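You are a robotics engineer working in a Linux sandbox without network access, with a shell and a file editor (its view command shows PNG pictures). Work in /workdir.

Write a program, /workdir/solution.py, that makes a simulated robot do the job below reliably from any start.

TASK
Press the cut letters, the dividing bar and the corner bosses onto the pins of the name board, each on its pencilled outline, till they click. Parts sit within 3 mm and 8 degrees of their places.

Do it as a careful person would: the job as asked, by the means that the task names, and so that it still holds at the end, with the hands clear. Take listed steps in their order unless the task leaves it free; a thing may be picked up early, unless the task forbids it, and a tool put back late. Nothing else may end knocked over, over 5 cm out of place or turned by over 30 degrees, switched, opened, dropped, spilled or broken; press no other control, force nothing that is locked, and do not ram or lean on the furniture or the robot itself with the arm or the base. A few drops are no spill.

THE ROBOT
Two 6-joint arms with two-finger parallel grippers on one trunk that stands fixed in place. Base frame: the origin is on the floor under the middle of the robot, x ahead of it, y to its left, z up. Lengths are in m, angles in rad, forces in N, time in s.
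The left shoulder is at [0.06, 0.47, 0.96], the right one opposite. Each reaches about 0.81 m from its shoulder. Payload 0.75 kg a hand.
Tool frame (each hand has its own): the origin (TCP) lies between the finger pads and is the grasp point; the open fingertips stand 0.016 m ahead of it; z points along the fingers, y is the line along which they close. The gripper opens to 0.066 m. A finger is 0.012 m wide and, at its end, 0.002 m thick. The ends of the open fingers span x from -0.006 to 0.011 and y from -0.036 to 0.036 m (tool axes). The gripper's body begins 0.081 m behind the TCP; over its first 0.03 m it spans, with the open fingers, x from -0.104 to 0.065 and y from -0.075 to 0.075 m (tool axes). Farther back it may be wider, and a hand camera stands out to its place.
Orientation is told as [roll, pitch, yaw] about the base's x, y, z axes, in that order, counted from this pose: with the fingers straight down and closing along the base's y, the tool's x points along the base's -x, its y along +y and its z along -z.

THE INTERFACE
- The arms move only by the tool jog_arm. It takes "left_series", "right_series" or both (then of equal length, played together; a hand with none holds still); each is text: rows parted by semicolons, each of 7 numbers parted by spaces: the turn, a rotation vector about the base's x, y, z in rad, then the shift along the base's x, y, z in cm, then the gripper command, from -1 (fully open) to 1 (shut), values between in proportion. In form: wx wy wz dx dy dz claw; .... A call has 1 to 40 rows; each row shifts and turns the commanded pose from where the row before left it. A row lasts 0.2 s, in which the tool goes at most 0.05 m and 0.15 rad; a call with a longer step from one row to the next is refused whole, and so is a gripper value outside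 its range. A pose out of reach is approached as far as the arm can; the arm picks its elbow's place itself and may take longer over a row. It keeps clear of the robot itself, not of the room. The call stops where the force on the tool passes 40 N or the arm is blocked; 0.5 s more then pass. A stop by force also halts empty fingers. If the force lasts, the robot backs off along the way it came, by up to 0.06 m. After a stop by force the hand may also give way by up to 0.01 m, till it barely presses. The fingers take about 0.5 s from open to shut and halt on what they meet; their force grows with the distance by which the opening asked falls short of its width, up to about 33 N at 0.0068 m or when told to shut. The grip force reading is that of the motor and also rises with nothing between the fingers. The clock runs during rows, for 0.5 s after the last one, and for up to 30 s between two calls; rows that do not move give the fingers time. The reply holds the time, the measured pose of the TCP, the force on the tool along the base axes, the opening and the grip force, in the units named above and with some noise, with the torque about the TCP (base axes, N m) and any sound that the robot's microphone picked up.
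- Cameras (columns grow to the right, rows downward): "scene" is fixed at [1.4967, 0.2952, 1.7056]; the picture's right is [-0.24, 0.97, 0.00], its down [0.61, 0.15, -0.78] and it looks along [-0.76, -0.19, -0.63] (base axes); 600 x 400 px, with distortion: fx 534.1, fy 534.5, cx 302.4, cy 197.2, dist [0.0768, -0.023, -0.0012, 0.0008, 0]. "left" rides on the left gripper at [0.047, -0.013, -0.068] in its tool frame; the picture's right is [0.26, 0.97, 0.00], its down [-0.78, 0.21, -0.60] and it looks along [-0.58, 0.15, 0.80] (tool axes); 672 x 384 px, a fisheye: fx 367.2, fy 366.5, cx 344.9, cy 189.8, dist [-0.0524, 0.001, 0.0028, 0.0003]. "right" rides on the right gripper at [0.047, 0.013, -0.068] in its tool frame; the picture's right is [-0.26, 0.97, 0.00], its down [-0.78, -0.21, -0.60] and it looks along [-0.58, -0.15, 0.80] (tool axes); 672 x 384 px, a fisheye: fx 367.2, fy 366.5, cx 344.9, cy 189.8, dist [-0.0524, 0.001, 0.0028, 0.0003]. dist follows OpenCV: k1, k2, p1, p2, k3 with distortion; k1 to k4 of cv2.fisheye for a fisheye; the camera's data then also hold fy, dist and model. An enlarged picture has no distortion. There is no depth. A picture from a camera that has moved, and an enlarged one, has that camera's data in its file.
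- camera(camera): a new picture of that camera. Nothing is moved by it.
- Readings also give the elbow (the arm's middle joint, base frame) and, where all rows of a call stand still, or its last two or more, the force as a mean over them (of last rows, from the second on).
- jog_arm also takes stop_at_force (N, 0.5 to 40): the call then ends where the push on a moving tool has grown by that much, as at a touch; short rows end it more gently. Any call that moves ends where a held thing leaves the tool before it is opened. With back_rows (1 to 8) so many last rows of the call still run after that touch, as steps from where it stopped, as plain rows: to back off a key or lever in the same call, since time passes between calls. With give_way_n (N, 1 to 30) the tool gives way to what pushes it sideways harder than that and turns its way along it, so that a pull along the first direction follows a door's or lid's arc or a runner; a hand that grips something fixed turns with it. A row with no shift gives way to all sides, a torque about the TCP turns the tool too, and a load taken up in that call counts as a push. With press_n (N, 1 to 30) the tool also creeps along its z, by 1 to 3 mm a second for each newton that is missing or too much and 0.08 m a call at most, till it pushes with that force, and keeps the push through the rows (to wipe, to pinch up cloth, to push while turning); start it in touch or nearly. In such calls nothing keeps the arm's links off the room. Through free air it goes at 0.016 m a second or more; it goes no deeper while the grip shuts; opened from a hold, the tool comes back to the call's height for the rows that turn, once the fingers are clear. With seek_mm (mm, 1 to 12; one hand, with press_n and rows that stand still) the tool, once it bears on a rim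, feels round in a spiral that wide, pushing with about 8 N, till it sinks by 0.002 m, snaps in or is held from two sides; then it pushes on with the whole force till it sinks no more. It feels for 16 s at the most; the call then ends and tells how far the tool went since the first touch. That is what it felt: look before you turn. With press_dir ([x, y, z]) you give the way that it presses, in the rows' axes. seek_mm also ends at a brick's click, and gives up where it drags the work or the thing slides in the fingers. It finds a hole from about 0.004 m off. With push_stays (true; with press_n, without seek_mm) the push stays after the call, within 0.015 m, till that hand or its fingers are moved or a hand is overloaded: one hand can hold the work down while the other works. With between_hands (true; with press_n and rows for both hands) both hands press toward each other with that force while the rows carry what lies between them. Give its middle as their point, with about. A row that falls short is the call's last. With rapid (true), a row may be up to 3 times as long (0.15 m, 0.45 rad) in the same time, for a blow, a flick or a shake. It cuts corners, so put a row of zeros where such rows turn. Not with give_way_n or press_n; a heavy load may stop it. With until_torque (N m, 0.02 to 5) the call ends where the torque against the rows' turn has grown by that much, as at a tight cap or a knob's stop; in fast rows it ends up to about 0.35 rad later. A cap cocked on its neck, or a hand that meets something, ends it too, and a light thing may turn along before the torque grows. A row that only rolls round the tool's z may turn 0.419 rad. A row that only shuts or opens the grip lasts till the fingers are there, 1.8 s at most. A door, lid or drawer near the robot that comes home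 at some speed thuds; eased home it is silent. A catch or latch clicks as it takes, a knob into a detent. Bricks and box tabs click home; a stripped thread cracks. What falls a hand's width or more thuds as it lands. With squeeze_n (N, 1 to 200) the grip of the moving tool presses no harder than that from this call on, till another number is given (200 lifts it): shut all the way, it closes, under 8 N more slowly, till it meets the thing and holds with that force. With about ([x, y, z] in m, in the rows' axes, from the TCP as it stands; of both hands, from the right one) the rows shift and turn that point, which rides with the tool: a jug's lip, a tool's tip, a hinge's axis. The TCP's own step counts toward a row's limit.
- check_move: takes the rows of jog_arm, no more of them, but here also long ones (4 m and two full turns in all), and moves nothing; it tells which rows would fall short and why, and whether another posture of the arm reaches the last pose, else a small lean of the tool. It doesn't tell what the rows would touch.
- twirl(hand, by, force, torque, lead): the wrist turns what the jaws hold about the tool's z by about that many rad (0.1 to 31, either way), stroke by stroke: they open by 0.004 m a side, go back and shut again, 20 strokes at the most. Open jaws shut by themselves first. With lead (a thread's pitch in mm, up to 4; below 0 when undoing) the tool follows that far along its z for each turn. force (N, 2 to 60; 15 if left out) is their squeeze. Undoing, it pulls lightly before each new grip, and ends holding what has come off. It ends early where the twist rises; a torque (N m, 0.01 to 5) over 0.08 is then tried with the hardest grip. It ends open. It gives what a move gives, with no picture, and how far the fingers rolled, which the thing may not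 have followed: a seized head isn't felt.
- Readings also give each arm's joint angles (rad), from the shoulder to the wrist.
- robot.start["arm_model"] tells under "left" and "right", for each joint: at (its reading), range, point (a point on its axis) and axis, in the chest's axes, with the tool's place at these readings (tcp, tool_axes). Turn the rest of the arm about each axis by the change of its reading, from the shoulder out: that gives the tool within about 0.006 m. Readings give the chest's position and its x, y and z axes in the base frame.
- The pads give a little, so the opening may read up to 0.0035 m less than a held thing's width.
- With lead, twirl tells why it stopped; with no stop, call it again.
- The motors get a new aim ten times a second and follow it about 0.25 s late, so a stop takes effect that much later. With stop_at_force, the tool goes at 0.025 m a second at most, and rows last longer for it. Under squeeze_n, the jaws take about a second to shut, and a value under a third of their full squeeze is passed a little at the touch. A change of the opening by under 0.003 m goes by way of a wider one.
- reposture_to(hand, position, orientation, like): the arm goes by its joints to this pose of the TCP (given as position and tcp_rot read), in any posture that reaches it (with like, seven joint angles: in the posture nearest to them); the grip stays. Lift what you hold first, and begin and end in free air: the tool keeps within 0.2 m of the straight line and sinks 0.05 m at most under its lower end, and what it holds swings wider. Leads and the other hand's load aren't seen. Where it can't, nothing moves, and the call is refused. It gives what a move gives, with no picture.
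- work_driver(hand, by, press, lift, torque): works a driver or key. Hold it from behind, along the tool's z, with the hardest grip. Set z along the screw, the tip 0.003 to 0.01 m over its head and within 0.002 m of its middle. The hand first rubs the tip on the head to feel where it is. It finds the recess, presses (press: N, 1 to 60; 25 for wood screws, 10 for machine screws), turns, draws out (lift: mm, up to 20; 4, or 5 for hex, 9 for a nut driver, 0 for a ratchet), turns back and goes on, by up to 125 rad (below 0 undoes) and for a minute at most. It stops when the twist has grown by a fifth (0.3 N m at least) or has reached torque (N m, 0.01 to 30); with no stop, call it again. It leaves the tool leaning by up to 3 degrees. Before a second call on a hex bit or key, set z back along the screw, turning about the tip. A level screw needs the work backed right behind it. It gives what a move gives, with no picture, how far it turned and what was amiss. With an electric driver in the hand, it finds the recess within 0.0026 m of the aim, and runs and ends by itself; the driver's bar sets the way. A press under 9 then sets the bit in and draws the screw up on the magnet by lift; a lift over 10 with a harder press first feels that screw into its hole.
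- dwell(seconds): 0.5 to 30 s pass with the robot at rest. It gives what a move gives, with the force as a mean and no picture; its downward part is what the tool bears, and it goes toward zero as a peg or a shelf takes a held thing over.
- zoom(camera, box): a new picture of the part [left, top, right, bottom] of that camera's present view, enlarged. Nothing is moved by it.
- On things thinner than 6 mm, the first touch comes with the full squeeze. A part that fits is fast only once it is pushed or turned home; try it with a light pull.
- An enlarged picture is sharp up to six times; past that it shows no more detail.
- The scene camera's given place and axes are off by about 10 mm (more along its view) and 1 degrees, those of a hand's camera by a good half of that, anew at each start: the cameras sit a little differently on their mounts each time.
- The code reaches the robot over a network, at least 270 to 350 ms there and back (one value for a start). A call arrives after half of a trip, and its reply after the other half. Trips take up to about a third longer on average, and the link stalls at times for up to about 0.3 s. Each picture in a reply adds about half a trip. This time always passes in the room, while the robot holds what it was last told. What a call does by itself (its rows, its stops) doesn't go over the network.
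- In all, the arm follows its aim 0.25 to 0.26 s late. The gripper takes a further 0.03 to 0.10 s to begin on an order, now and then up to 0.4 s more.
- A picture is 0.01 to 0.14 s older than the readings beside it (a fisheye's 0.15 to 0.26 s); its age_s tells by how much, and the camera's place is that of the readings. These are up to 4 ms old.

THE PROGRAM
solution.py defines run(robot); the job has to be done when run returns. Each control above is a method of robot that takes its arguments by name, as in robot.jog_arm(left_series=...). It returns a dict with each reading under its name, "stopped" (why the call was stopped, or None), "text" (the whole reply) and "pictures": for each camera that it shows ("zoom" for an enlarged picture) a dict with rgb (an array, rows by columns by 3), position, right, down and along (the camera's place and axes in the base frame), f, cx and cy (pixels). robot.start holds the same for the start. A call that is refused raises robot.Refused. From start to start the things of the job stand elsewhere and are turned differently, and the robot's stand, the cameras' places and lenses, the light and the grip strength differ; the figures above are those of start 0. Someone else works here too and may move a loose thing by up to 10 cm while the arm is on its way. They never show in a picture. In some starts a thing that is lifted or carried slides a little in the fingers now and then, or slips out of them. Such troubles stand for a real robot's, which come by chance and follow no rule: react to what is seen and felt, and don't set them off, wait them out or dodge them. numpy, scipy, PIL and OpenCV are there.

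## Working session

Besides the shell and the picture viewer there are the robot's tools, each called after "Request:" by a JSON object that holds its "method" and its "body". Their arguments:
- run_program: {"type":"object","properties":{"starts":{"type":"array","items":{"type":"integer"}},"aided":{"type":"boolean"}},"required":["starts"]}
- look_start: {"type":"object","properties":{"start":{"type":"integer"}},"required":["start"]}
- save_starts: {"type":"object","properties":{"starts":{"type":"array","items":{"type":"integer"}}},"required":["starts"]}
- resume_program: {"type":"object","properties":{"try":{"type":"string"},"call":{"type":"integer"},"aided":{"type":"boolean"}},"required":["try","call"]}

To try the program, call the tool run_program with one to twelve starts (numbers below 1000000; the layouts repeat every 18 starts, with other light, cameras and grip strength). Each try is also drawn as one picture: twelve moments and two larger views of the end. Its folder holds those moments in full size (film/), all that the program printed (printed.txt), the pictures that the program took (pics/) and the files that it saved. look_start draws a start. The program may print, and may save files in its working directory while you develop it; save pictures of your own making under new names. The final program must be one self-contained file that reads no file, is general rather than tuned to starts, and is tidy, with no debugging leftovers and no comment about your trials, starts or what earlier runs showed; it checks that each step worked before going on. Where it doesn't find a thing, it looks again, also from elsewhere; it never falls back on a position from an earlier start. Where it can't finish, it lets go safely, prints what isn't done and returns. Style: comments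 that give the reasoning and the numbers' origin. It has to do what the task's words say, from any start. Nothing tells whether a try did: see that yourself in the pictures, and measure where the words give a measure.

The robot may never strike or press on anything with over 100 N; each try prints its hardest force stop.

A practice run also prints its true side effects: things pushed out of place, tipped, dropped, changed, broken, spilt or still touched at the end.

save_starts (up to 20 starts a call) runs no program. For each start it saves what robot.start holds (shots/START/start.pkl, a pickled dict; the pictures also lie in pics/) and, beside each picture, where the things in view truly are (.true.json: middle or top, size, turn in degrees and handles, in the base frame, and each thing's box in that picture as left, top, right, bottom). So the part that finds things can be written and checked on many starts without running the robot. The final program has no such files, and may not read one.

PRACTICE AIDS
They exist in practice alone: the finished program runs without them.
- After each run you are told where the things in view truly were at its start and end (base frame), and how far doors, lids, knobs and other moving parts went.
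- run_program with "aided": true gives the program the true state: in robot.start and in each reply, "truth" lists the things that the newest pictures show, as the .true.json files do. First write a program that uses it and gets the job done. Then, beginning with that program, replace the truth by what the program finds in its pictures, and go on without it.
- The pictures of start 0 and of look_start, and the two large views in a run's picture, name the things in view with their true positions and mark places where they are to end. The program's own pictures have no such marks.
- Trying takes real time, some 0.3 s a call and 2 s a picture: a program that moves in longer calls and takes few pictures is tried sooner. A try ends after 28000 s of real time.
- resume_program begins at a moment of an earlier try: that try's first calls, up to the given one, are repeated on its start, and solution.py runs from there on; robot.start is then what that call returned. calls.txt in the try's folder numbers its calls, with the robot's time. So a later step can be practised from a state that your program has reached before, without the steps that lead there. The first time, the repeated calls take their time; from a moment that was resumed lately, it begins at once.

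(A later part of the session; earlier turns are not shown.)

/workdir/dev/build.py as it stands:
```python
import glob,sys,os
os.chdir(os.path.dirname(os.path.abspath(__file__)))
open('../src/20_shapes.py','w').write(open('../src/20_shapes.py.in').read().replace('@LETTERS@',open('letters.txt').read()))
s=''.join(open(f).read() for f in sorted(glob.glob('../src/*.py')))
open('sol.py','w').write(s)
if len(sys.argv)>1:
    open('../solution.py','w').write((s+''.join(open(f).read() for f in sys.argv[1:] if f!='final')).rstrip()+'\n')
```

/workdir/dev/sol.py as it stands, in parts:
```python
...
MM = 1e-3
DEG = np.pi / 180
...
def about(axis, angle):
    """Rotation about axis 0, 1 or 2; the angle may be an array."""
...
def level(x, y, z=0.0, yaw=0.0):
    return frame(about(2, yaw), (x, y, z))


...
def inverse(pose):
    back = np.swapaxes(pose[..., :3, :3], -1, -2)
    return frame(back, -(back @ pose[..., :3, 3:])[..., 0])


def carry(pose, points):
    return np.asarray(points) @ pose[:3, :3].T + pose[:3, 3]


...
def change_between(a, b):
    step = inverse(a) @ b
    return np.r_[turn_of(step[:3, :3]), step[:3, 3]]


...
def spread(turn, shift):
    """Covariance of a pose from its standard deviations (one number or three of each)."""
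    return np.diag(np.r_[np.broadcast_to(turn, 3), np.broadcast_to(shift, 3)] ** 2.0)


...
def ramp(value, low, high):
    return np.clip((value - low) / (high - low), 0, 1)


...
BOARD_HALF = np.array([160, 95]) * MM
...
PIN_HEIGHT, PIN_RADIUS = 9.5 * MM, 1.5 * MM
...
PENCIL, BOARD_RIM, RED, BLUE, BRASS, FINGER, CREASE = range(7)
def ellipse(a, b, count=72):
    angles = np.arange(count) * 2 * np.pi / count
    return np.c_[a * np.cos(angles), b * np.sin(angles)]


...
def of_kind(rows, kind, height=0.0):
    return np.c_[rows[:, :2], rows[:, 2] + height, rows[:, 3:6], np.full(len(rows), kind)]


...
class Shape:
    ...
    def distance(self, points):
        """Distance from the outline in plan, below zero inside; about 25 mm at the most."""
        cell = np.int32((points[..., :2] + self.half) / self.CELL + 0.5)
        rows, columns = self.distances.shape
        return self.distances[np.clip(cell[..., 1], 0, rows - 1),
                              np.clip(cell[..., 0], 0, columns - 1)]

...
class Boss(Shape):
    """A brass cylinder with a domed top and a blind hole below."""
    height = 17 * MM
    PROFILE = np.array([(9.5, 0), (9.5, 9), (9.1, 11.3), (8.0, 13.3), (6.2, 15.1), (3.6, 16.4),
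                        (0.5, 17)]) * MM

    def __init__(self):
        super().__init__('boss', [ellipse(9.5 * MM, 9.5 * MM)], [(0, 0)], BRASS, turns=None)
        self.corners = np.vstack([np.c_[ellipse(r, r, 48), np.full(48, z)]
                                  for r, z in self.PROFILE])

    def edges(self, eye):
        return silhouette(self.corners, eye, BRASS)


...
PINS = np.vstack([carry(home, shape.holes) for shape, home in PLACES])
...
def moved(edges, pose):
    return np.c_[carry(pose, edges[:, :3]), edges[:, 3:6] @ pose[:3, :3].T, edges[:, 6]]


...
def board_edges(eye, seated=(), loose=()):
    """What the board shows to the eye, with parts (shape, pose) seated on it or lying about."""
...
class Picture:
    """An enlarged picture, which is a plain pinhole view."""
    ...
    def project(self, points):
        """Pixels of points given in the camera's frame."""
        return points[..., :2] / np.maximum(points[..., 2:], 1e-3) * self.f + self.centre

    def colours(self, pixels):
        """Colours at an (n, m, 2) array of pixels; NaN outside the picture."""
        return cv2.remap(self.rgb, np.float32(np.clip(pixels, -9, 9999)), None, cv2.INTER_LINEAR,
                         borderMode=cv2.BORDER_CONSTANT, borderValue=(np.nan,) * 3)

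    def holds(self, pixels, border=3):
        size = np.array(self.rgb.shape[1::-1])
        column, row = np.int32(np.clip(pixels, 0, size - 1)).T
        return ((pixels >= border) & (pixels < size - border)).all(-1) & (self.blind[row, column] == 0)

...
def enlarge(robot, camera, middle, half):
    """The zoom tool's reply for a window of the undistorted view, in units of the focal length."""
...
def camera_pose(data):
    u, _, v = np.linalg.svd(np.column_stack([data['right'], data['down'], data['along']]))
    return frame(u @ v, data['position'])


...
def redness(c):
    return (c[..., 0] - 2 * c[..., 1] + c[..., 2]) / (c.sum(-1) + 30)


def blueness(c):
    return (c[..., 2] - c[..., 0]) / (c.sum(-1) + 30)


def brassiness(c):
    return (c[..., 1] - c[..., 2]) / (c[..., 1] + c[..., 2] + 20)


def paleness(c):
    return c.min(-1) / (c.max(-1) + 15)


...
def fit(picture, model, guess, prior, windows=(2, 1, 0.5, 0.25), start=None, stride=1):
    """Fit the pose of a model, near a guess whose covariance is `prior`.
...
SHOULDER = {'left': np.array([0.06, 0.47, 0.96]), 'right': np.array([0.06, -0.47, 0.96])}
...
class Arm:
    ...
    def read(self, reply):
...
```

View /workdir/v/a.png

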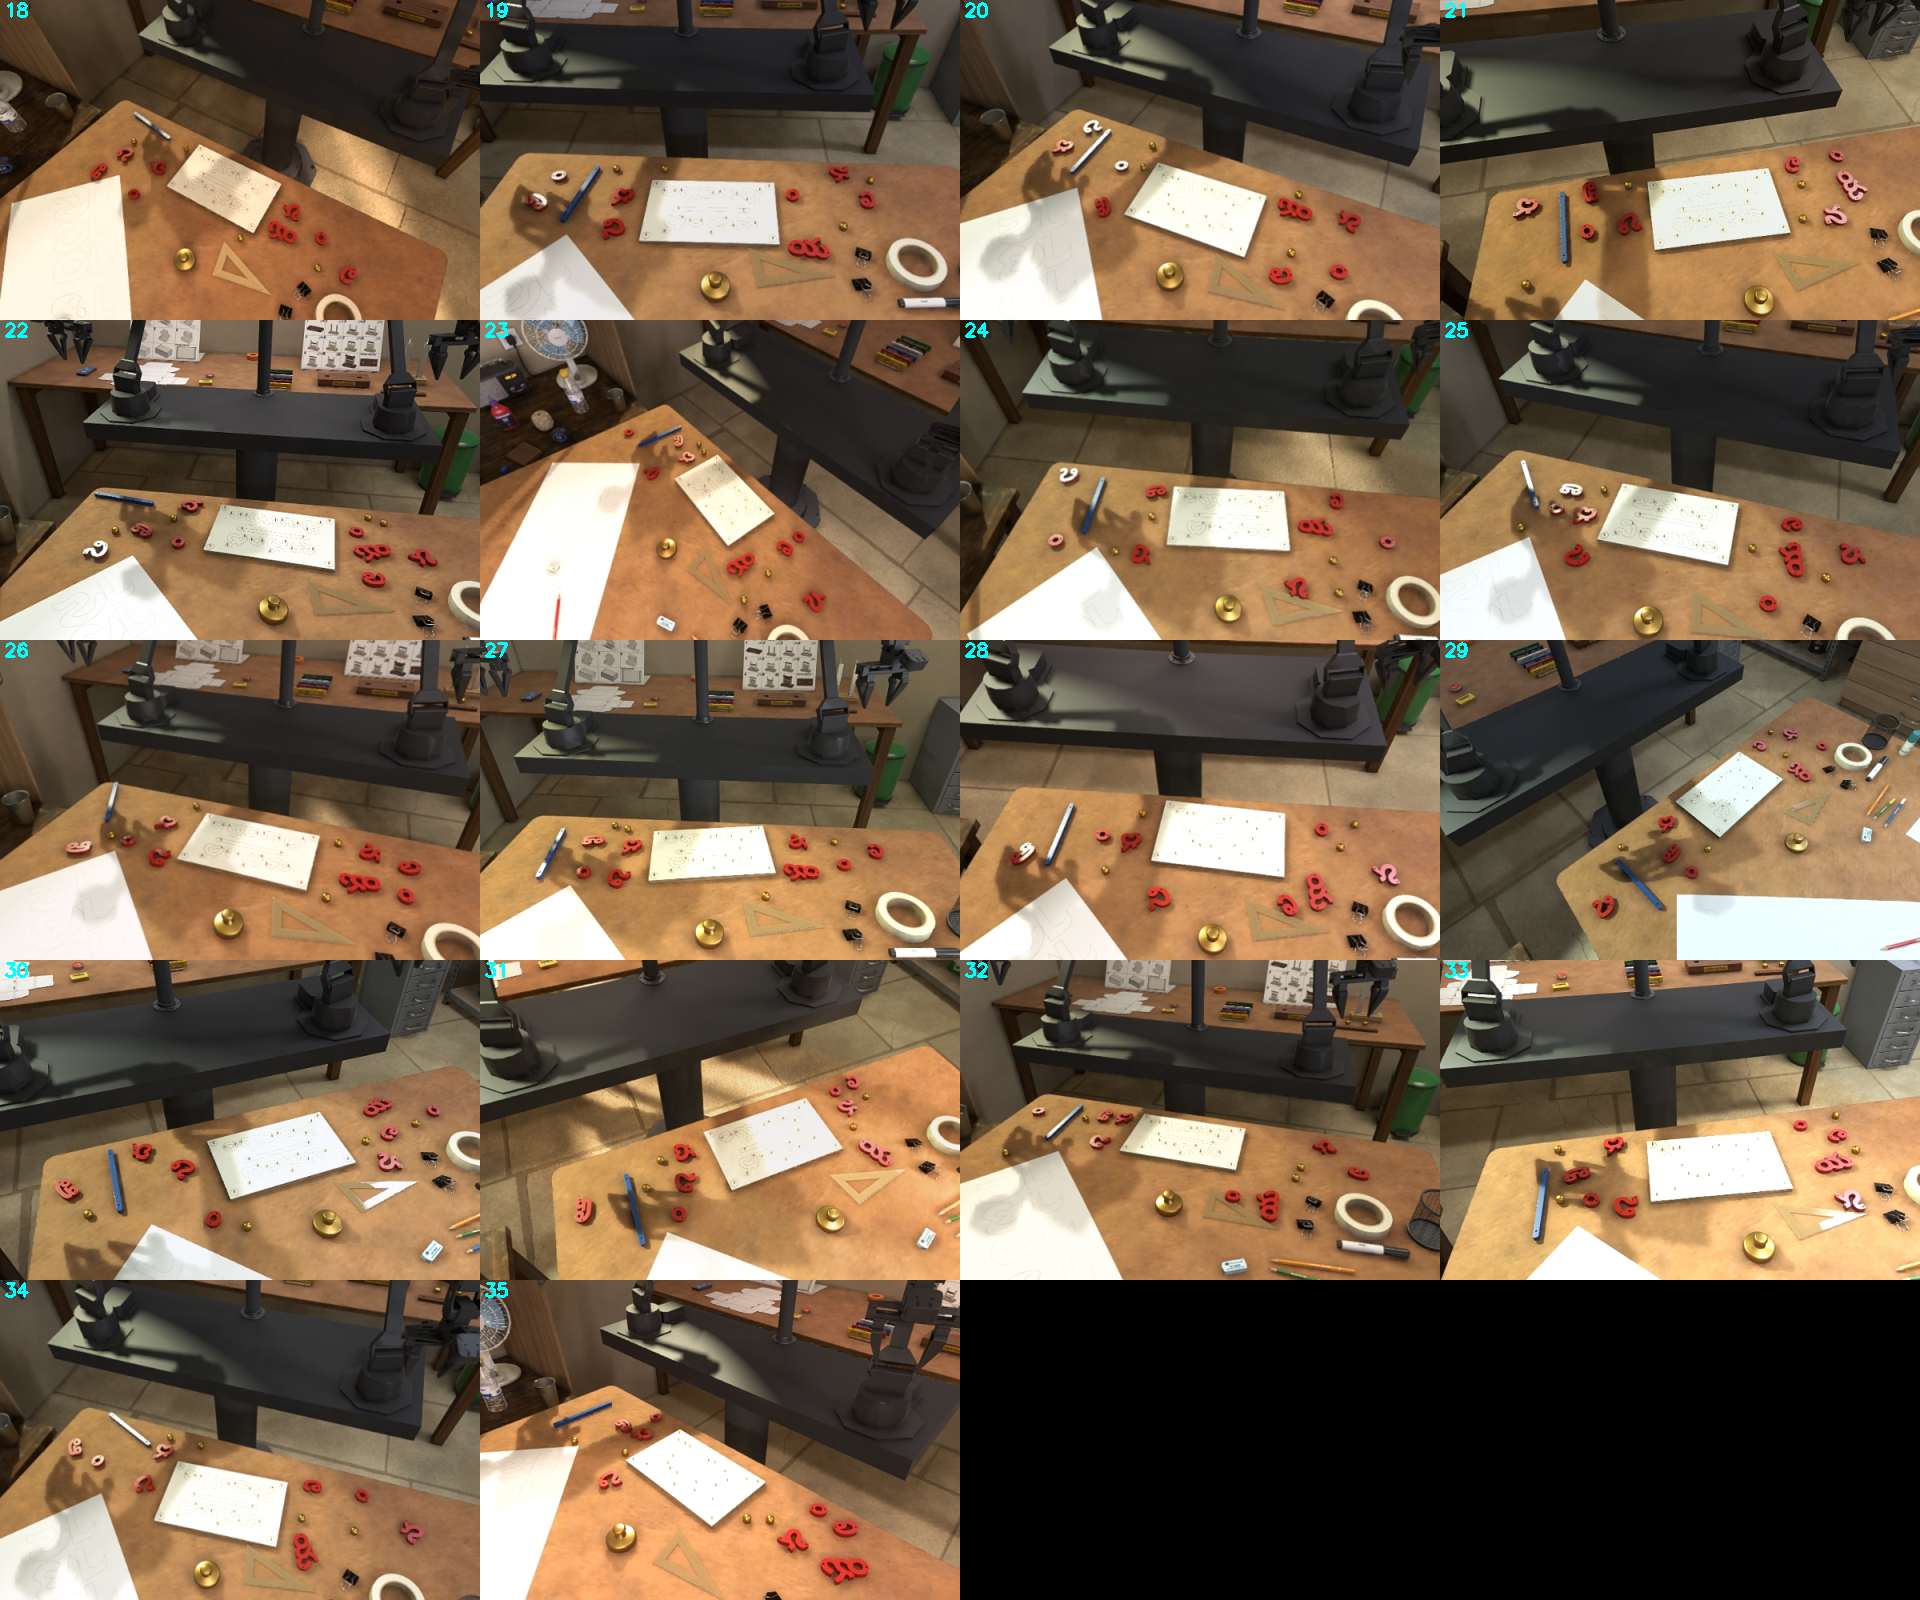

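```bash
cd /workdir; python3 - <<'E'
import re
s=open('src/20_shapes.py.in').read()
s=s.replace("""np.array([(9.5, 0), (9.5, 9), (9.1, 11.3), (8.0, 13.3), (6.2, 15.1), (3.6, 16.4),
                        (0.5, 17)]) * MM""","""np.array([(9.5, 0), (9.5, 10), (9.1, 12.1), (8.0, 13.9), (6.2, 15.4), (3.6, 16.5),
                        (0.5, 17)]) * MM""")
open('src/20_shapes.py.in','w').write(s)
E
cat > src/35_finding.py <<'E'
# ---------------------------------------------------------------------------------------------
# Finding things whose place isn't known yet.
# ---------------------------------------------------------------------------------------------

TILE = np.array([0.165, 0.11])      # half a window of the scene camera, in focal lengths
TILE_F = 1750                       # the focal length (pixels) that such a window comes with


def straighten(data, f, low, high):
    """The window low..high (in focal lengths) of a scene picture, as a pinhole view."""
    lens = np.array([[data['f'], 0, data['cx']], [0, data.get('fy', data['f']), data['cy']], [0, 0, 1]])
    view = np.array([[f, 0, -low[0] * f], [0, f, -low[1] * f], [0, 0, 1]])
    columns, rows = cv2.initUndistortRectifyMap(lens, np.array(data.get('dist', [0.0] * 5)), None, view,
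                                                tuple(np.int32((high - low) * f)), cv2.CV_32FC1)
    height, width = data['rgb'].shape[:2]
    margin = np.minimum(np.minimum(columns, width - 1 - columns), np.minimum(rows, height - 1 - rows))
    rgb = cv2.remap(data['rgb'], columns, rows, cv2.INTER_LINEAR)
    picture = Picture({**data, 'rgb': rgb, 'f': f, 'cx': view[0, 2], 'cy': view[1, 2]})
    picture.blind = np.uint8(margin < 1)
    return picture, margin


def field_of(data):
    centre = np.array([data['cx'], data['cy']])
    return -centre / data['f'], (data['rgb'].shape[1::-1] - centre) / data['f']


def stitch(plain, tiles, low, high):
    """One sharp picture from enlarged ones; each is exposed anew, so it is matched to the plain one."""
    picture, _ = straighten(plain, TILE_F, low, high)
    total, weights = 0.01 * picture.rgb, np.full(picture.blind.shape + (1,), 0.01, np.float32)
    for tile in tiles:
        part, margin = straighten(tile, TILE_F, low, high)
        fair = (margin > 1) & (picture.blind == 0) & (np.maximum(part.rgb, picture.rgb).max(-1) < 235)
        if fair.sum() > 100:
            weight = np.float32(ramp(margin, 1, 25))[..., None]
            total += weight * part.rgb * (picture.rgb[fair].mean(0) / part.rgb[fair].mean(0))
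            weights += weight
    picture.rgb = total / weights
    return picture


def sharp_scene(robot, plain, spots):
    """A sharp picture of that part of the scene camera's view which shows these points."""
    rays = carry(inverse(camera_pose(plain)), spots)
    rays = np.clip(rays[:, :2] / rays[:, 2:], *field_of(plain))
    low, high = rays.min(0), rays.max(0)
    middles = []
    for start, end, half in zip(low, high, TILE):
        count = int(np.ceil((end - start) / (1.85 * half) + 1e-6))
        middles.append(np.interp(np.arange(count) + 0.5, (0, count), (start, end)))
    tiles = [enlarge(robot, 'scene', middle, TILE[0])['pictures']['zoom']
             for middle in itertools.product(*middles)
             if (np.abs(rays - middle) < 0.93 * TILE).all(1).any()]
    return stitch(plain, tiles, low - 0.01, high + 0.01)


def onto_plane(picture, camera, pixels, height):
    rays = np.c_[(pixels - picture.centre) / picture.f, np.ones(len(pixels))] @ camera[:3, :3].T
    return camera[:3, 3] + rays * (height - camera[2, 3]) / np.minimum(rays[:, 2:], -1e-3)


def board_guesses(picture, camera):
    """Poses of pale oblongs with the board's proportions, the likeliest first.

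    Thrown onto any level plane, the board keeps its proportions; its length then gives its height.
    """
    rgb, guesses = cv2.GaussianBlur(picture.rgb, (0, 0), 0.8), []
    for pale, bright in itertools.product((0.55, 0.65, 0.75), (100, 140)):
        mask = cv2.morphologyEx(np.uint8((paleness(rgb) > pale) & (rgb.mean(-1) > bright)),
                                cv2.MORPH_OPEN, np.ones((3, 3), np.uint8))
        for contour in cv2.findContours(mask, cv2.RETR_EXTERNAL, cv2.CHAIN_APPROX_SIMPLE)[0]:
            if cv2.contourArea(contour) < (0.08 * picture.f) ** 2:
                continue
            hull = onto_plane(picture, camera, cv2.convexHull(contour)[:, 0], camera[2, 3] - 1)
            middle, (a, b), angle = cv2.minAreaRect(np.float32(hull[:, :2]))
            length, width = max(a, b), min(a, b)
            flaw = (1 - cv2.contourArea(np.float32(hull[:, :2])) / (a * b)
                    + abs(width / length - BOARD_HALF[1] / BOARD_HALF[0]))
            centre = camera[:3, 3] + np.r_[middle - camera[:2, 3], -1] * 2 * BOARD_HALF[0] / length
            reach = min(np.linalg.norm(centre - shoulder) for shoulder in SHOULDER.values())
            if flaw < 0.2 and reach < 0.9 and centre[0] > 0.2:
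                guesses.append((flaw, level(*centre, (angle + 90 * (b > a)) * DEG)))
    return [pose for _, pose in sorted(guesses, key=lambda guess: guess[0])]


def likeness_of_pins(picture, pose):
    """How much brassier the picture is at the pins of a board at this pose than around them."""
    ring = np.c_[np.vstack([(0, 0), ellipse(8 * MM, 8 * MM, 8)]), np.full(9, PIN_HEIGHT / 2)]
    brass = np.nan_to_num(brassiness(picture.colours(picture.project(carry(pose, PINS[:, None] + ring)))))
    return (brass[:, 0] - np.median(brass[:, 1:], axis=1)).mean()


class TopView:
    """A picture thrown onto a level plane; rows run along x and columns along y."""

    def __init__(self, picture, camera, height, low, high, cell):
        self.low, self.cell, self.height = np.array(low), cell, height
        x, y = np.meshgrid(*(np.arange(a, b, cell) for a, b in zip(low, high)), indexing='ij')
        self.points = np.dstack([x, y, np.full(x.shape, height)])
        seen = carry(inverse(camera), self.points)
        pixels = picture.project(seen)
        self.valid = picture.holds(pixels.reshape(-1, 2)).reshape(x.shape) & (seen[..., 2] > 0.02)
        self.rgb = np.nan_to_num(picture.colours(pixels))

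    def blur(self, values, size):
        return cv2.GaussianBlur(np.float32(values), (0, 0), size / self.cell)


def stencil(shape, turn, cell):
    """Weights for the three features of outline_guesses, for a part turned like this."""
    reach = int(shape.radius / cell) + 2
    weights = np.zeros((2 * reach + 1, 2 * reach + 1, 3), np.float32)
    outline = moved(of_kind(shape.outline, shape.kind), level(0, 0, 0, turn))
    doubled = 2 * np.arctan2(outline[:, 4], outline[:, 3])
    row, column = np.int32(np.round(outline[:, :2] / cell) + reach).T
    np.add.at(weights, (row, column), -np.c_[np.cos(doubled), np.sin(doubled), 0 * doubled] / len(row))
    grid = (np.moveaxis(np.indices(weights.shape[:2]), 0, -1) - reach) * cell
    inside = shape.distance(grid @ about(2, turn)[:2, :2]) < 0
    weights[..., 2] = 0.5 * inside / inside.sum()
    return weights


def peaks(scores, size, count):
    """Rows and columns of the highest local maxima."""
    rows, columns = np.nonzero((scores == ndimage.maximum_filter(scores, size)) & (scores > 0))
    order = np.argsort(-scores[rows, columns])[:count]
    return rows[order], columns[order]


def outline_guesses(view, shape, count):
    """Likely places (x, y, yaw) of a flat part, by the run of its top edges and by its colour.

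    Glare can turn a top face white, but the walls keep their colour.
    """
    hue = redness(view.rgb) if shape.kind == RED else blueness(view.rgb) + 0.1
    coloured = ramp(hue, 0.12, 0.25) * view.valid
    near = ndimage.distance_transform_edt(coloured < 0.5) * view.cell < 14 * MM
    glare = ramp(paleness(view.rgb), 0.45, 0.6) * ramp(view.rgb.mean(-1), 110, 160)
    along_x, along_y = (ndimage.gaussian_filter(view.rgb, (0.7, 0.7, 0), order=order)
                        for order in ((1, 0, 0), (0, 1, 0)))
    energy = (along_x ** 2 + along_y ** 2).sum(-1) + (0.05 * view.rgb.mean(-1) + 3) ** 2
    edge = near * ndimage.binary_erosion(view.valid, iterations=2) / energy
    features = view.blur(np.dstack([(along_x ** 2 - along_y ** 2).sum(-1) * edge,
                                    2 * (along_x * along_y).sum(-1) * edge,
                                    np.maximum(coloured, 0.7 * glare * near) - 0.5 * view.valid]), MM)
    turns = np.arange(0, 2 * np.pi / len(shape.turns), 3.5 * MM / shape.radius)
    stencils = [stencil(shape, turn, view.cell) for turn in turns]
    reach = len(stencils[0]) // 2
    features = np.pad(features, ((reach, reach), (reach, reach), (0, 0)))
    best, best_turn = np.zeros(near.shape), np.zeros(near.shape)
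    for rows, columns in ndimage.find_objects(ndimage.label(near & coloured.any())[0]):
        patch = features[rows.start:rows.stop + 2 * reach, columns.start:columns.stop + 2 * reach]
        if coloured[rows, columns].sum() * view.cell ** 2 > (8 * MM) ** 2:
            scores = np.array([cv2.matchTemplate(patch, one, cv2.TM_CCORR) for one in stencils])
            best[rows, columns], best_turn[rows, columns] = scores.max(0), turns[scores.argmax(0)]
    spots = peaks(best, int(10 * MM / view.cell), count)
    return np.c_[view.points[spots][:, :2], best_turn[spots], best[spots]]


def boss_guesses(view, count):
    """Likely places of bosses: spots of their size that are brassier than all around them."""
    brass = np.where(view.valid, brassiness(view.rgb) - 0.5 * np.maximum(redness(view.rgb), 0), 0)
    middle, fine = view.blur(brass, 4 * MM), view.blur(brass, 2.5 * MM)
    around = np.sort([np.roll(fine, np.int32(shift / view.cell), (0, 1))
                      for shift in ellipse(22 * MM, 22 * MM, 12)], axis=0)
    scores = (middle - around[-3]) * view.valid
    spots = peaks(scores, int(16 * MM / view.cell), count)
    return np.c_[view.points[spots][:, :2], 0 * scores[spots], scores[spots]]


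E
cd dev; cat > s1.py <<'E'
import pickle,glob,sys,time
from sol import *;from vz import *
np.set_printoptions(suppress=True,linewidth=200,precision=2)
out={}
for f in sorted(glob.glob('../runs/01[45]*/D.pkl')):
    L=pickle.load(open(f,'rb'));plain=L[0]['pic'];tiles=[l['pic'] for l in L if l['tag']=='tile'];tr=L[0]['truth0'];t0=time.time()
    p,_=straighten(plain,plain['f'],*field_of(plain));C=p.told
    G=board_guesses(p,C);B=level(*tr[0]['centre'][:2],.752,tr[0]['yaw']*DEG)
    lo=np.min([field_of(t)[0] for t in tiles],0);hi=np.max([field_of(t)[1] for t in tiles],0)
    P=stitch(plain,tiles,lo,hi);t1=time.time()
    m=lambda pose:board_edges(inverse(pose)[:3,3])
    fs=[fit(P,m,inverse(C)@G[0]@level(0,0,0,t),spread([1*DEG,1*DEG,2*DEG],.03),(8,4,2,1,.5)) for t in(0,np.pi)]
    sc=[likeness_of_pins(P,x.pose) for x in fs];b=fs[np.argmax(sc)]
    e=change_between(B,C@b.pose)
    print(f[-8:-6],len(G),G[0][:3,3]*1e3-B[:3,3]*1e3,'share',[round(x.share,2) for x in fs],np.array(sc),e[:3]/DEG,e[3:]*1e3,'t %.1f %.1f'%(t1-t0,time.time()-t1))
    P.rgb=P.rgb.astype(np.float16);pickle.dump((P,b.pose,tr),open('/tmp/sc%s.pkl'%f[-8:-6],'wb'))
E
python3 build.py; python3 s1.py
```

```text
18 4 [-11.99   3.35  15.3 ] share [np.float64(0.42), np.float64(0.96)] [0.09 0.31] [-0.72  0.3   0.21] [ -2.12 -14.19   9.16] t 5.4 1.0
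19 6 [-10.9  -21.13  12.31] share [np.float64(0.43), np.float64(0.97)] [0.09 0.34] [-0.07  0.11  1.27] [21.12 -9.36 14.84] t 2.1 1.0
20 6 [-21.59  -0.03 -12.83] share [np.float64(0.41), np.float64(0.97)] [0.09 0.33] [-0.75  0.59 -0.39] [ -1.79 -17.5   -6.74] t 4.3 1.0
21 6 [  4.89 -15.75  -4.  ] share [np.float64(0.44), np.float64(0.98)] [0.1  0.36] [ 0.32 -0.39 -0.29] [14.42  4.33 -7.68] t 2.0 1.0
22 6 [ 9.28 -6.8   6.44] share [np.float64(0.43), np.float64(0.96)] [0.1  0.36] [ 0.04 -0.37  0.65] [5.46 7.81 3.82] t 2.7 0.9
23 4 [-19.45  15.38  20.19] share [np.float64(0.42), np.float64(0.96)] [0.08 0.29] [-1.3   0.26 -0.22] [ -6.27 -27.01   5.  ] t 6.3 1.0
24 6 [11.31  0.44 -4.9 ] share [np.float64(0.43), np.float64(0.97)] [0.09 0.33] [ 0.26 -0.02 -0.13] [ -1.08   4.56 -17.21] t 3.0 0.9
25 6 [11.8  -8.38  0.95] share [np.float64(0.97), np.float64(0.43)] [0.34 0.09] [-0.59 -0.21 -0.27] [-9.43 -7.83 -4.35] t 2.2 1.1
26 12 [-9.05 20.6  12.97] share [np.float64(0.42), np.float64(0.96)] [0.09 0.32] [-0.46  0.69 -0.38] [-18.48 -15.5    5.21] t 2.6 1.0
27 6 [  8.78 -19.33  -9.58] share [np.float64(0.42), np.float64(0.96)] [0.1  0.35] [ 0.4  -0.2   0.72] [20.5   8.47 -6.78] t 2.8 0.9
28 6 [ 5.99 -5.72  9.89] share [np.float64(0.42), np.float64(0.97)] [0.09 0.34] [-0.1  -0.04 -0.19] [5.59 4.04 5.23] t 2.0 1.0
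29 6 [ 9.03  5.41 14.08] share [np.float64(0.44), np.float64(0.97)] [0.09 0.34] [0.58 0.97 0.12] [-20.28  -0.96  -9.95] t 6.1 1.0
30 6 [-6.02  4.91  0.87] share [np.float64(0.44), np.float64(0.97)] [0.1  0.35] [-0.5   0.33  0.74] [-6.36 -8.73 -3.1 ] t 1.9 1.1
31 6 [  1.85   9.19 -17.84] share [np.float64(0.43), np.float64(0.97)] [0.1  0.35] [-0.09 -0.34 -0.91] [-5.9   6.88 -9.47] t 4.3 0.9
32 6 [ 20.   -11.76  31.07] share [np.float64(0.43), np.float64(0.95)] [0.08 0.31] [-0.56 -1.08  0.76] [16.38  5.65 19.3 ] t 2.7 0.9
33 6 [-14.4    9.1   -1.74] share [np.float64(0.43), np.float64(0.96)] [0.1  0.37] [-0.13  0.23  0.19] [ -9.15 -18.48  -6.05] t 2.0 1.0
34 6 [ 6.66  1.39 12.21] share [np.float64(0.43), np.float64(0.97)] [0.09 0.33] [0.19 0.27 0.11] [0.12 4.25 6.12] t 2.5 1.1
35 6 [36.5  14.04 29.23] share [np.float64(0.42), np.float64(0.96)] [0.09 0.34] [-0.69 -0.56  0.79] [-3.11 24.28 12.96] t 3.8 0.9
```

```bash
cd /workdir; ls; ls dev dev/src 2>/dev/null; ls src 2>/dev/null; cat dev/build.py
```

```text
dev
pics
runs
shots
solution.py
src
start0
v
dev:
T6.pkl
b1.py
b2.py
bf.pkl
build.py
c1.py
e1.py
e2.py
e3.py
e4.py
fing.pkl
gen_drawing.py
kin.py
letters.txt
m1.py
m2.py
m3.py
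m4.py
mb.py
model1.pkl
out.sh
p1.py
p2.py
p3.py
pins.pkl
s1.py
show.py
sol.py
t1.py
t2.py
t3.py
t4.py
t5.py
t6.py
t7.py
tex.npy
views.pkl
vz.py
x1.py
x2.py
x3.py
x4.py
x5.py
x6.py
x_base.py
10_frames.py
20_shapes.py
20_shapes.py.in
30_vision.py
35_finding.py
40_arm.py
50_survey.py
60_grips.py
import glob,sys,os
os.chdir(os.path.dirname(os.path.abspath(__file__)))
open('../src/20_shapes.py','w').write(open('../src/20_shapes.py.in').read().replace('@LETTERS@',open('letters.txt').read()))
s=''.join(open(f).read() for f in sorted(glob.glob('../src/*.py')))
open('sol.py','w').write(s)
if len(sys.argv)>1:
    open('../solution.py','w').write((s+''.join(open(f).read() for f in sys.argv[1:] if f!='final')).rstrip()+'\n')
```

```bash
cd /workdir; cat src/10_frames.py; cat src/20_shapes.py.in; wc src/*.py
```

```text
import itertools

import cv2
import numpy as np
from scipy import ndimage
from scipy.spatial.transform import Rotation

MM = 1e-3
DEG = np.pi / 180
UP = np.array([0.0, 0.0, 1.0])


# ---------------------------------------------------------------------------------------------
# Frames. A pose is a 4 x 4 matrix; a small change of one is [turn (3), shift (3)] in its own axes.
# ---------------------------------------------------------------------------------------------

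def frame(rotation=np.eye(3), position=(0, 0, 0)):
    rotation, position = np.asarray(rotation), np.asarray(position)
    pose = np.zeros(np.broadcast_shapes(rotation.shape[:-2], position.shape[:-1]) + (4, 4))
    pose[..., :3, :3], pose[..., :3, 3], pose[..., 3, 3] = rotation, position, 1
    return pose


def about(axis, angle):
    """Rotation about axis 0, 1 or 2; the angle may be an array."""
    i, j = (axis + 1) % 3, (axis + 2) % 3
    rotation = np.zeros(np.shape(angle) + (3, 3))
    rotation[..., axis, axis] = 1
    rotation[..., i, i] = rotation[..., j, j] = np.cos(angle)
    rotation[..., j, i], rotation[..., i, j] = np.sin(angle), -np.sin(angle)
    return rotation


def level(x, y, z=0.0, yaw=0.0):
    return frame(about(2, yaw), (x, y, z))


def shifted(pose, shift):
    """The pose moved along the axes of the frame that it is given in."""
    return frame(pose[..., :3, :3], pose[..., :3, 3] + shift)


def inverse(pose):
    back = np.swapaxes(pose[..., :3, :3], -1, -2)
    return frame(back, -(back @ pose[..., :3, 3:])[..., 0])


def carry(pose, points):
    return np.asarray(points) @ pose[:3, :3].T + pose[:3, 3]


def turn_of(rotation):
    return Rotation.from_matrix(rotation).as_rotvec()


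def turned(vector):
    return Rotation.from_rotvec(vector).as_matrix()


def yaw_of(pose):
    return np.arctan2(pose[..., 1, 0], pose[..., 0, 0])


def tilt_of(pose):
    return np.arccos(np.clip(pose[2, 2], -1, 1))


def nudge(change):
    return frame(turned(change[:3]), change[3:])


def change_between(a, b):
    step = inverse(a) @ b
    return np.r_[turn_of(step[:3, :3]), step[:3, 3]]


def adjoint(pose):
    """Carries a small change of the child frame over into the parent's axes."""
    rotation = pose[:3, :3]
    return np.block([[rotation, np.zeros((3, 3))],
                     [np.cross(pose[:3, 3], rotation.T).T, rotation]])


def spread(turn, shift):
    """Covariance of a pose from its standard deviations (one number or three of each)."""
    return np.diag(np.r_[np.broadcast_to(turn, 3), np.broadcast_to(shift, 3)] ** 2.0)


def fuse(*estimates):
    """The weighted mean of several (pose, covariance)."""
    first = estimates[0][0]
    weights = [np.linalg.inv(cov) for _, cov in estimates]
    cov = np.linalg.inv(sum(weights))
    pull = sum(w @ change_between(first, pose) for w, (pose, _) in zip(weights, estimates))
    return first @ nudge(cov @ pull), cov


def unit(vectors):
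    return vectors / (np.linalg.norm(vectors, axis=-1, keepdims=True) + 1e-12)


def ramp(value, low, high):
    return np.clip((value - low) / (high - low), 0, 1)


def wrap(angle):
    return (angle + np.pi) % (2 * np.pi) - np.pi


# ---------------------------------------------------------------------------------------------
# The drawing of the name board and its parts, measured from enlarged pictures of the pencilled
# outlines and pins, scaled by the board's 320 x 190 mm. The board's frame lies in the middle of its
# top face, x along the writing; a part's frame lies in the middle of its underside.
# ---------------------------------------------------------------------------------------------

BOARD_HALF = np.array([160, 95]) * MM
BOARD_THICKNESS = 12 * MM
PART_HEIGHT = 12 * MM
PIN_HEIGHT, PIN_RADIUS = 9.5 * MM, 1.5 * MM

# Pin holes in mm; outlines in tenths of a mm, the outer one anticlockwise, inner ones clockwise.
@LETTERS@
# Which shape belongs where on the board (mm).
LAYOUT = [('aa', -81.4, 39.1), ('na', -17.3, 47.0), ('o', 34.5, 36.6), ('da', 85.9, 47.0),
          ('ni', -101.0, -47.5), ('la', -41.1, -54.9), ('ya', 38.3, -47.1), ('o', 109.3, -57.4),
          ('bar', 0, 0),
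          ('boss', -146, 80), ('boss', 146, 80), ('boss', -146, -80), ('boss', 146, -80)]

# Kinds of edge, by what lies on their two sides.
PENCIL, BOARD_RIM, RED, BLUE, BRASS, FINGER, CREASE = range(7)


def ellipse(a, b, count=72):
    angles = np.arange(count) * 2 * np.pi / count
    return np.c_[a * np.cos(angles), b * np.sin(angles)]


def trace(loops, spacing=MM):
    """Evenly spaced points on closed loops, and the tangents there, at height zero."""
    rows = []
    for loop in loops:
        loop = np.vstack([loop, loop[:1]])
        length = np.r_[0, np.cumsum(np.linalg.norm(np.diff(loop, axis=0), axis=1))]
        at = np.linspace(0, length[-1], max(8, round(length[-1] / spacing)), endpoint=False)
        here, ahead, behind = (
            np.column_stack([np.interp((at + d) % length[-1], length, loop[:, 0]),
                             np.interp((at + d) % length[-1], length, loop[:, 1]), 0 * at])
            for d in (0, spacing / 3, -spacing / 3))
        rows.append(np.c_[here, unit(ahead - behind)])
    return np.vstack(rows)


def of_kind(rows, kind, height=0.0):
    return np.c_[rows[:, :2], rows[:, 2] + height, rows[:, 3:6], np.full(len(rows), kind)]


def silhouette(corners, eye, kind):
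    """The outline of the convex body with these corners, as seen from the eye."""
    ahead = unit(corners.mean(0) - eye)
    side = unit(np.cross(ahead, (0.6, 0.8, 0.01)))
    rays = (corners - eye) @ np.column_stack([side, np.cross(ahead, side), ahead])
    hull = corners[cv2.convexHull(np.float32(rays[:, :2] / rays[:, 2:] * 1e3), clockwise=True,
                                  returnPoints=False)[:, 0]]
    sides = np.roll(hull, -1, 0) - hull
    across = sides - np.outer(sides @ ahead, ahead)
    length = np.r_[0, np.cumsum(np.linalg.norm(across, axis=1) + 1e-9)]
    at = np.arange(0.3 * MM, length[-1], 0.7 * MM)
    index = np.searchsorted(length, at) - 1
    share = (at - length[index]) / np.diff(length)[index]
    return of_kind(np.c_[hull[index] + sides[index] * share[:, None], unit(sides[index])], kind)


class Shape:
    """A flat part with upright walls. `turns` are the turns that leave it as it is."""
    CELL = 0.25 * MM
    height = PART_HEIGHT

    def __init__(self, name, loops, holes, kind, turns=(0.0,)):
        self.name, self.loops, self.kind, self.turns = name, loops, kind, turns
        self.holes = np.c_[np.array(holes) * MM, np.zeros(len(holes))]
        self.outline = trace(loops)
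        self.hole_rims = trace([hole[:2] + ellipse(1.7 * MM, -1.7 * MM) for hole in self.holes])
        self.radius = np.linalg.norm(loops[0], axis=1).max()
        self.half = np.abs(loops[0]).max(0) + 25 * MM
        solid = np.zeros(np.int32(2 * self.half / self.CELL)[::-1], np.uint8)
        cv2.fillPoly(solid, [np.int32((loop + self.half) / self.CELL * 16) for loop in loops],
                     1, shift=4)
        self.distances = (ndimage.distance_transform_edt(1 - solid)
                          - ndimage.distance_transform_edt(solid)) * self.CELL

    def distance(self, points):
        """Distance from the outline in plan, below zero inside; about 25 mm at the most."""
        cell = np.int32((points[..., :2] + self.half) / self.CELL + 0.5)
        rows, columns = self.distances.shape
        return self.distances[np.clip(cell[..., 1], 0, rows - 1),
                              np.clip(cell[..., 0], 0, columns - 1)]

    def hides(self, points, eye, margin=0.7 * MM):
        """Which of the points lie behind the part, seen from the eye (all in the part's frame)."""
        hidden = np.zeros(len(points), bool)
        for height in np.linspace(0, self.height, 7):
            share = (height - points[:, 2]) / (eye[2] - points[:, 2])
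            crossing = points + (eye - points) * share[:, None]
            hidden |= (share > 1e-3) & (self.distance(crossing) < margin)
        return hidden

    def edges(self, eye):
        """Walls that face the eye end at their foot and show a crease on top; others end on top."""
        points, tangents = self.outline[:, :3], self.outline[:, 3:]
        rays = unit(eye - points)
        facing = (np.cross(tangents, UP) * rays).sum(1)
        foot = self.outline[facing > 0]
        foot = foot[~self.hides(foot[:, :3], eye, -0.3 * MM)]
        return np.vstack([of_kind(self.outline[facing <= 0], self.kind, self.height),
                          of_kind(foot, self.kind),
                          of_kind(self.outline[facing > 0.1], CREASE, self.height),
                          of_kind(self.hole_rims, CREASE, self.height)])

    def model(self, pose):
        return self.edges(inverse(pose)[:3, 3])


class Boss(Shape):
    """A brass cylinder with a domed top and a blind hole below."""
    height = 17 * MM
    PROFILE = np.array([(9.5, 0), (9.5, 10), (9.1, 12.1), (8.0, 13.9), (6.2, 15.4), (3.6, 16.5),
                        (0.5, 17)]) * MM

    def __init__(self):
        super().__init__('boss', [ellipse(9.5 * MM, 9.5 * MM)], [(0, 0)], BRASS, turns=None)
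        self.corners = np.vstack([np.c_[ellipse(r, r, 48), np.full(48, z)]
                                  for r, z in self.PROFILE])

    def edges(self, eye):
        return silhouette(self.corners, eye, BRASS)


def make_shapes():
    shapes = {}
    for name, letter in LETTERS.items():
        loops = [np.array([pair.split(',') for pair in loop.split()], float) * 0.1 * MM
                 for loop in letter['loops']]
        shapes[name] = Shape(name, loops, letter['holes'], RED)
    ring = [ellipse(18.55 * MM, 16.45 * MM), ellipse(7.9 * MM, -7 * MM)]
    shapes['o'] = Shape('o', ring, [(-13.26, 0), (13.26, 0)], RED, (0.0, np.pi))
    corner = ellipse(5 * MM, 5 * MM, 32)        # the bar is 190 x 12 mm with rounded corners
    bar = np.vstack([corner[np.arange(8 * k, 8 * k + 9) % 32] + np.array([x, y]) * MM
                     for k, (x, y) in enumerate([(90, 1), (-90, 1), (-90, -1), (90, -1)])])
    shapes['bar'] = Shape('bar', [bar], [(-80, 0), (80, 0)], BLUE, (0.0, np.pi))
    shapes['boss'] = Boss()
    return shapes


SHAPES = make_shapes()
PLACES = [(SHAPES[name], level(x * MM, y * MM)) for name, x, y in LAYOUT]
PINS = np.vstack([carry(home, shape.holes) for shape, home in PLACES])
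BOARD_CORNERS = BOARD_HALF * [(-1, -1), (1, -1), (1, 1), (-1, 1)]


def moved(edges, pose):
    return np.c_[carry(pose, edges[:, :3]), edges[:, 3:6] @ pose[:3, :3].T, edges[:, 6]]


BOARD_EDGES = np.vstack([of_kind(trace([BOARD_CORNERS], 1.5 * MM), BOARD_RIM)]
                        + [moved(of_kind(shape.outline, PENCIL), home) for shape, home in PLACES])


def board_edges(eye, seated=(), loose=()):
    """What the board shows to the eye, with parts (shape, pose) seated on it or lying about."""
    edges = [BOARD_EDGES] + [moved(shape.edges(carry(inverse(pose), eye)), pose)
                             for shape, pose in seated]
    owner = np.repeat(np.arange(-1, len(seated)), [len(rows) for rows in edges])
    edges = np.vstack(edges)
    keep = np.ones(len(edges), bool)
    for index, (shape, pose) in enumerate(list(seated) + list(loose)):
        back = inverse(pose)
        keep &= (owner == index) | ~shape.hides(carry(back, edges[:, :3]), carry(back, eye))
    return edges[keep]


  109   386  3151 src/10_frames.py
  281  1919 16390 src/20_shapes.py
  188  1222  9651 src/30_vision.py
  171  1149  9537 src/35_finding.py
  186  1229 10145 src/40_arm.py
   82   481  3810 src/50_survey.py
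   49   343  2545 src/60_grips.py
 1066  6729 55229 total
```

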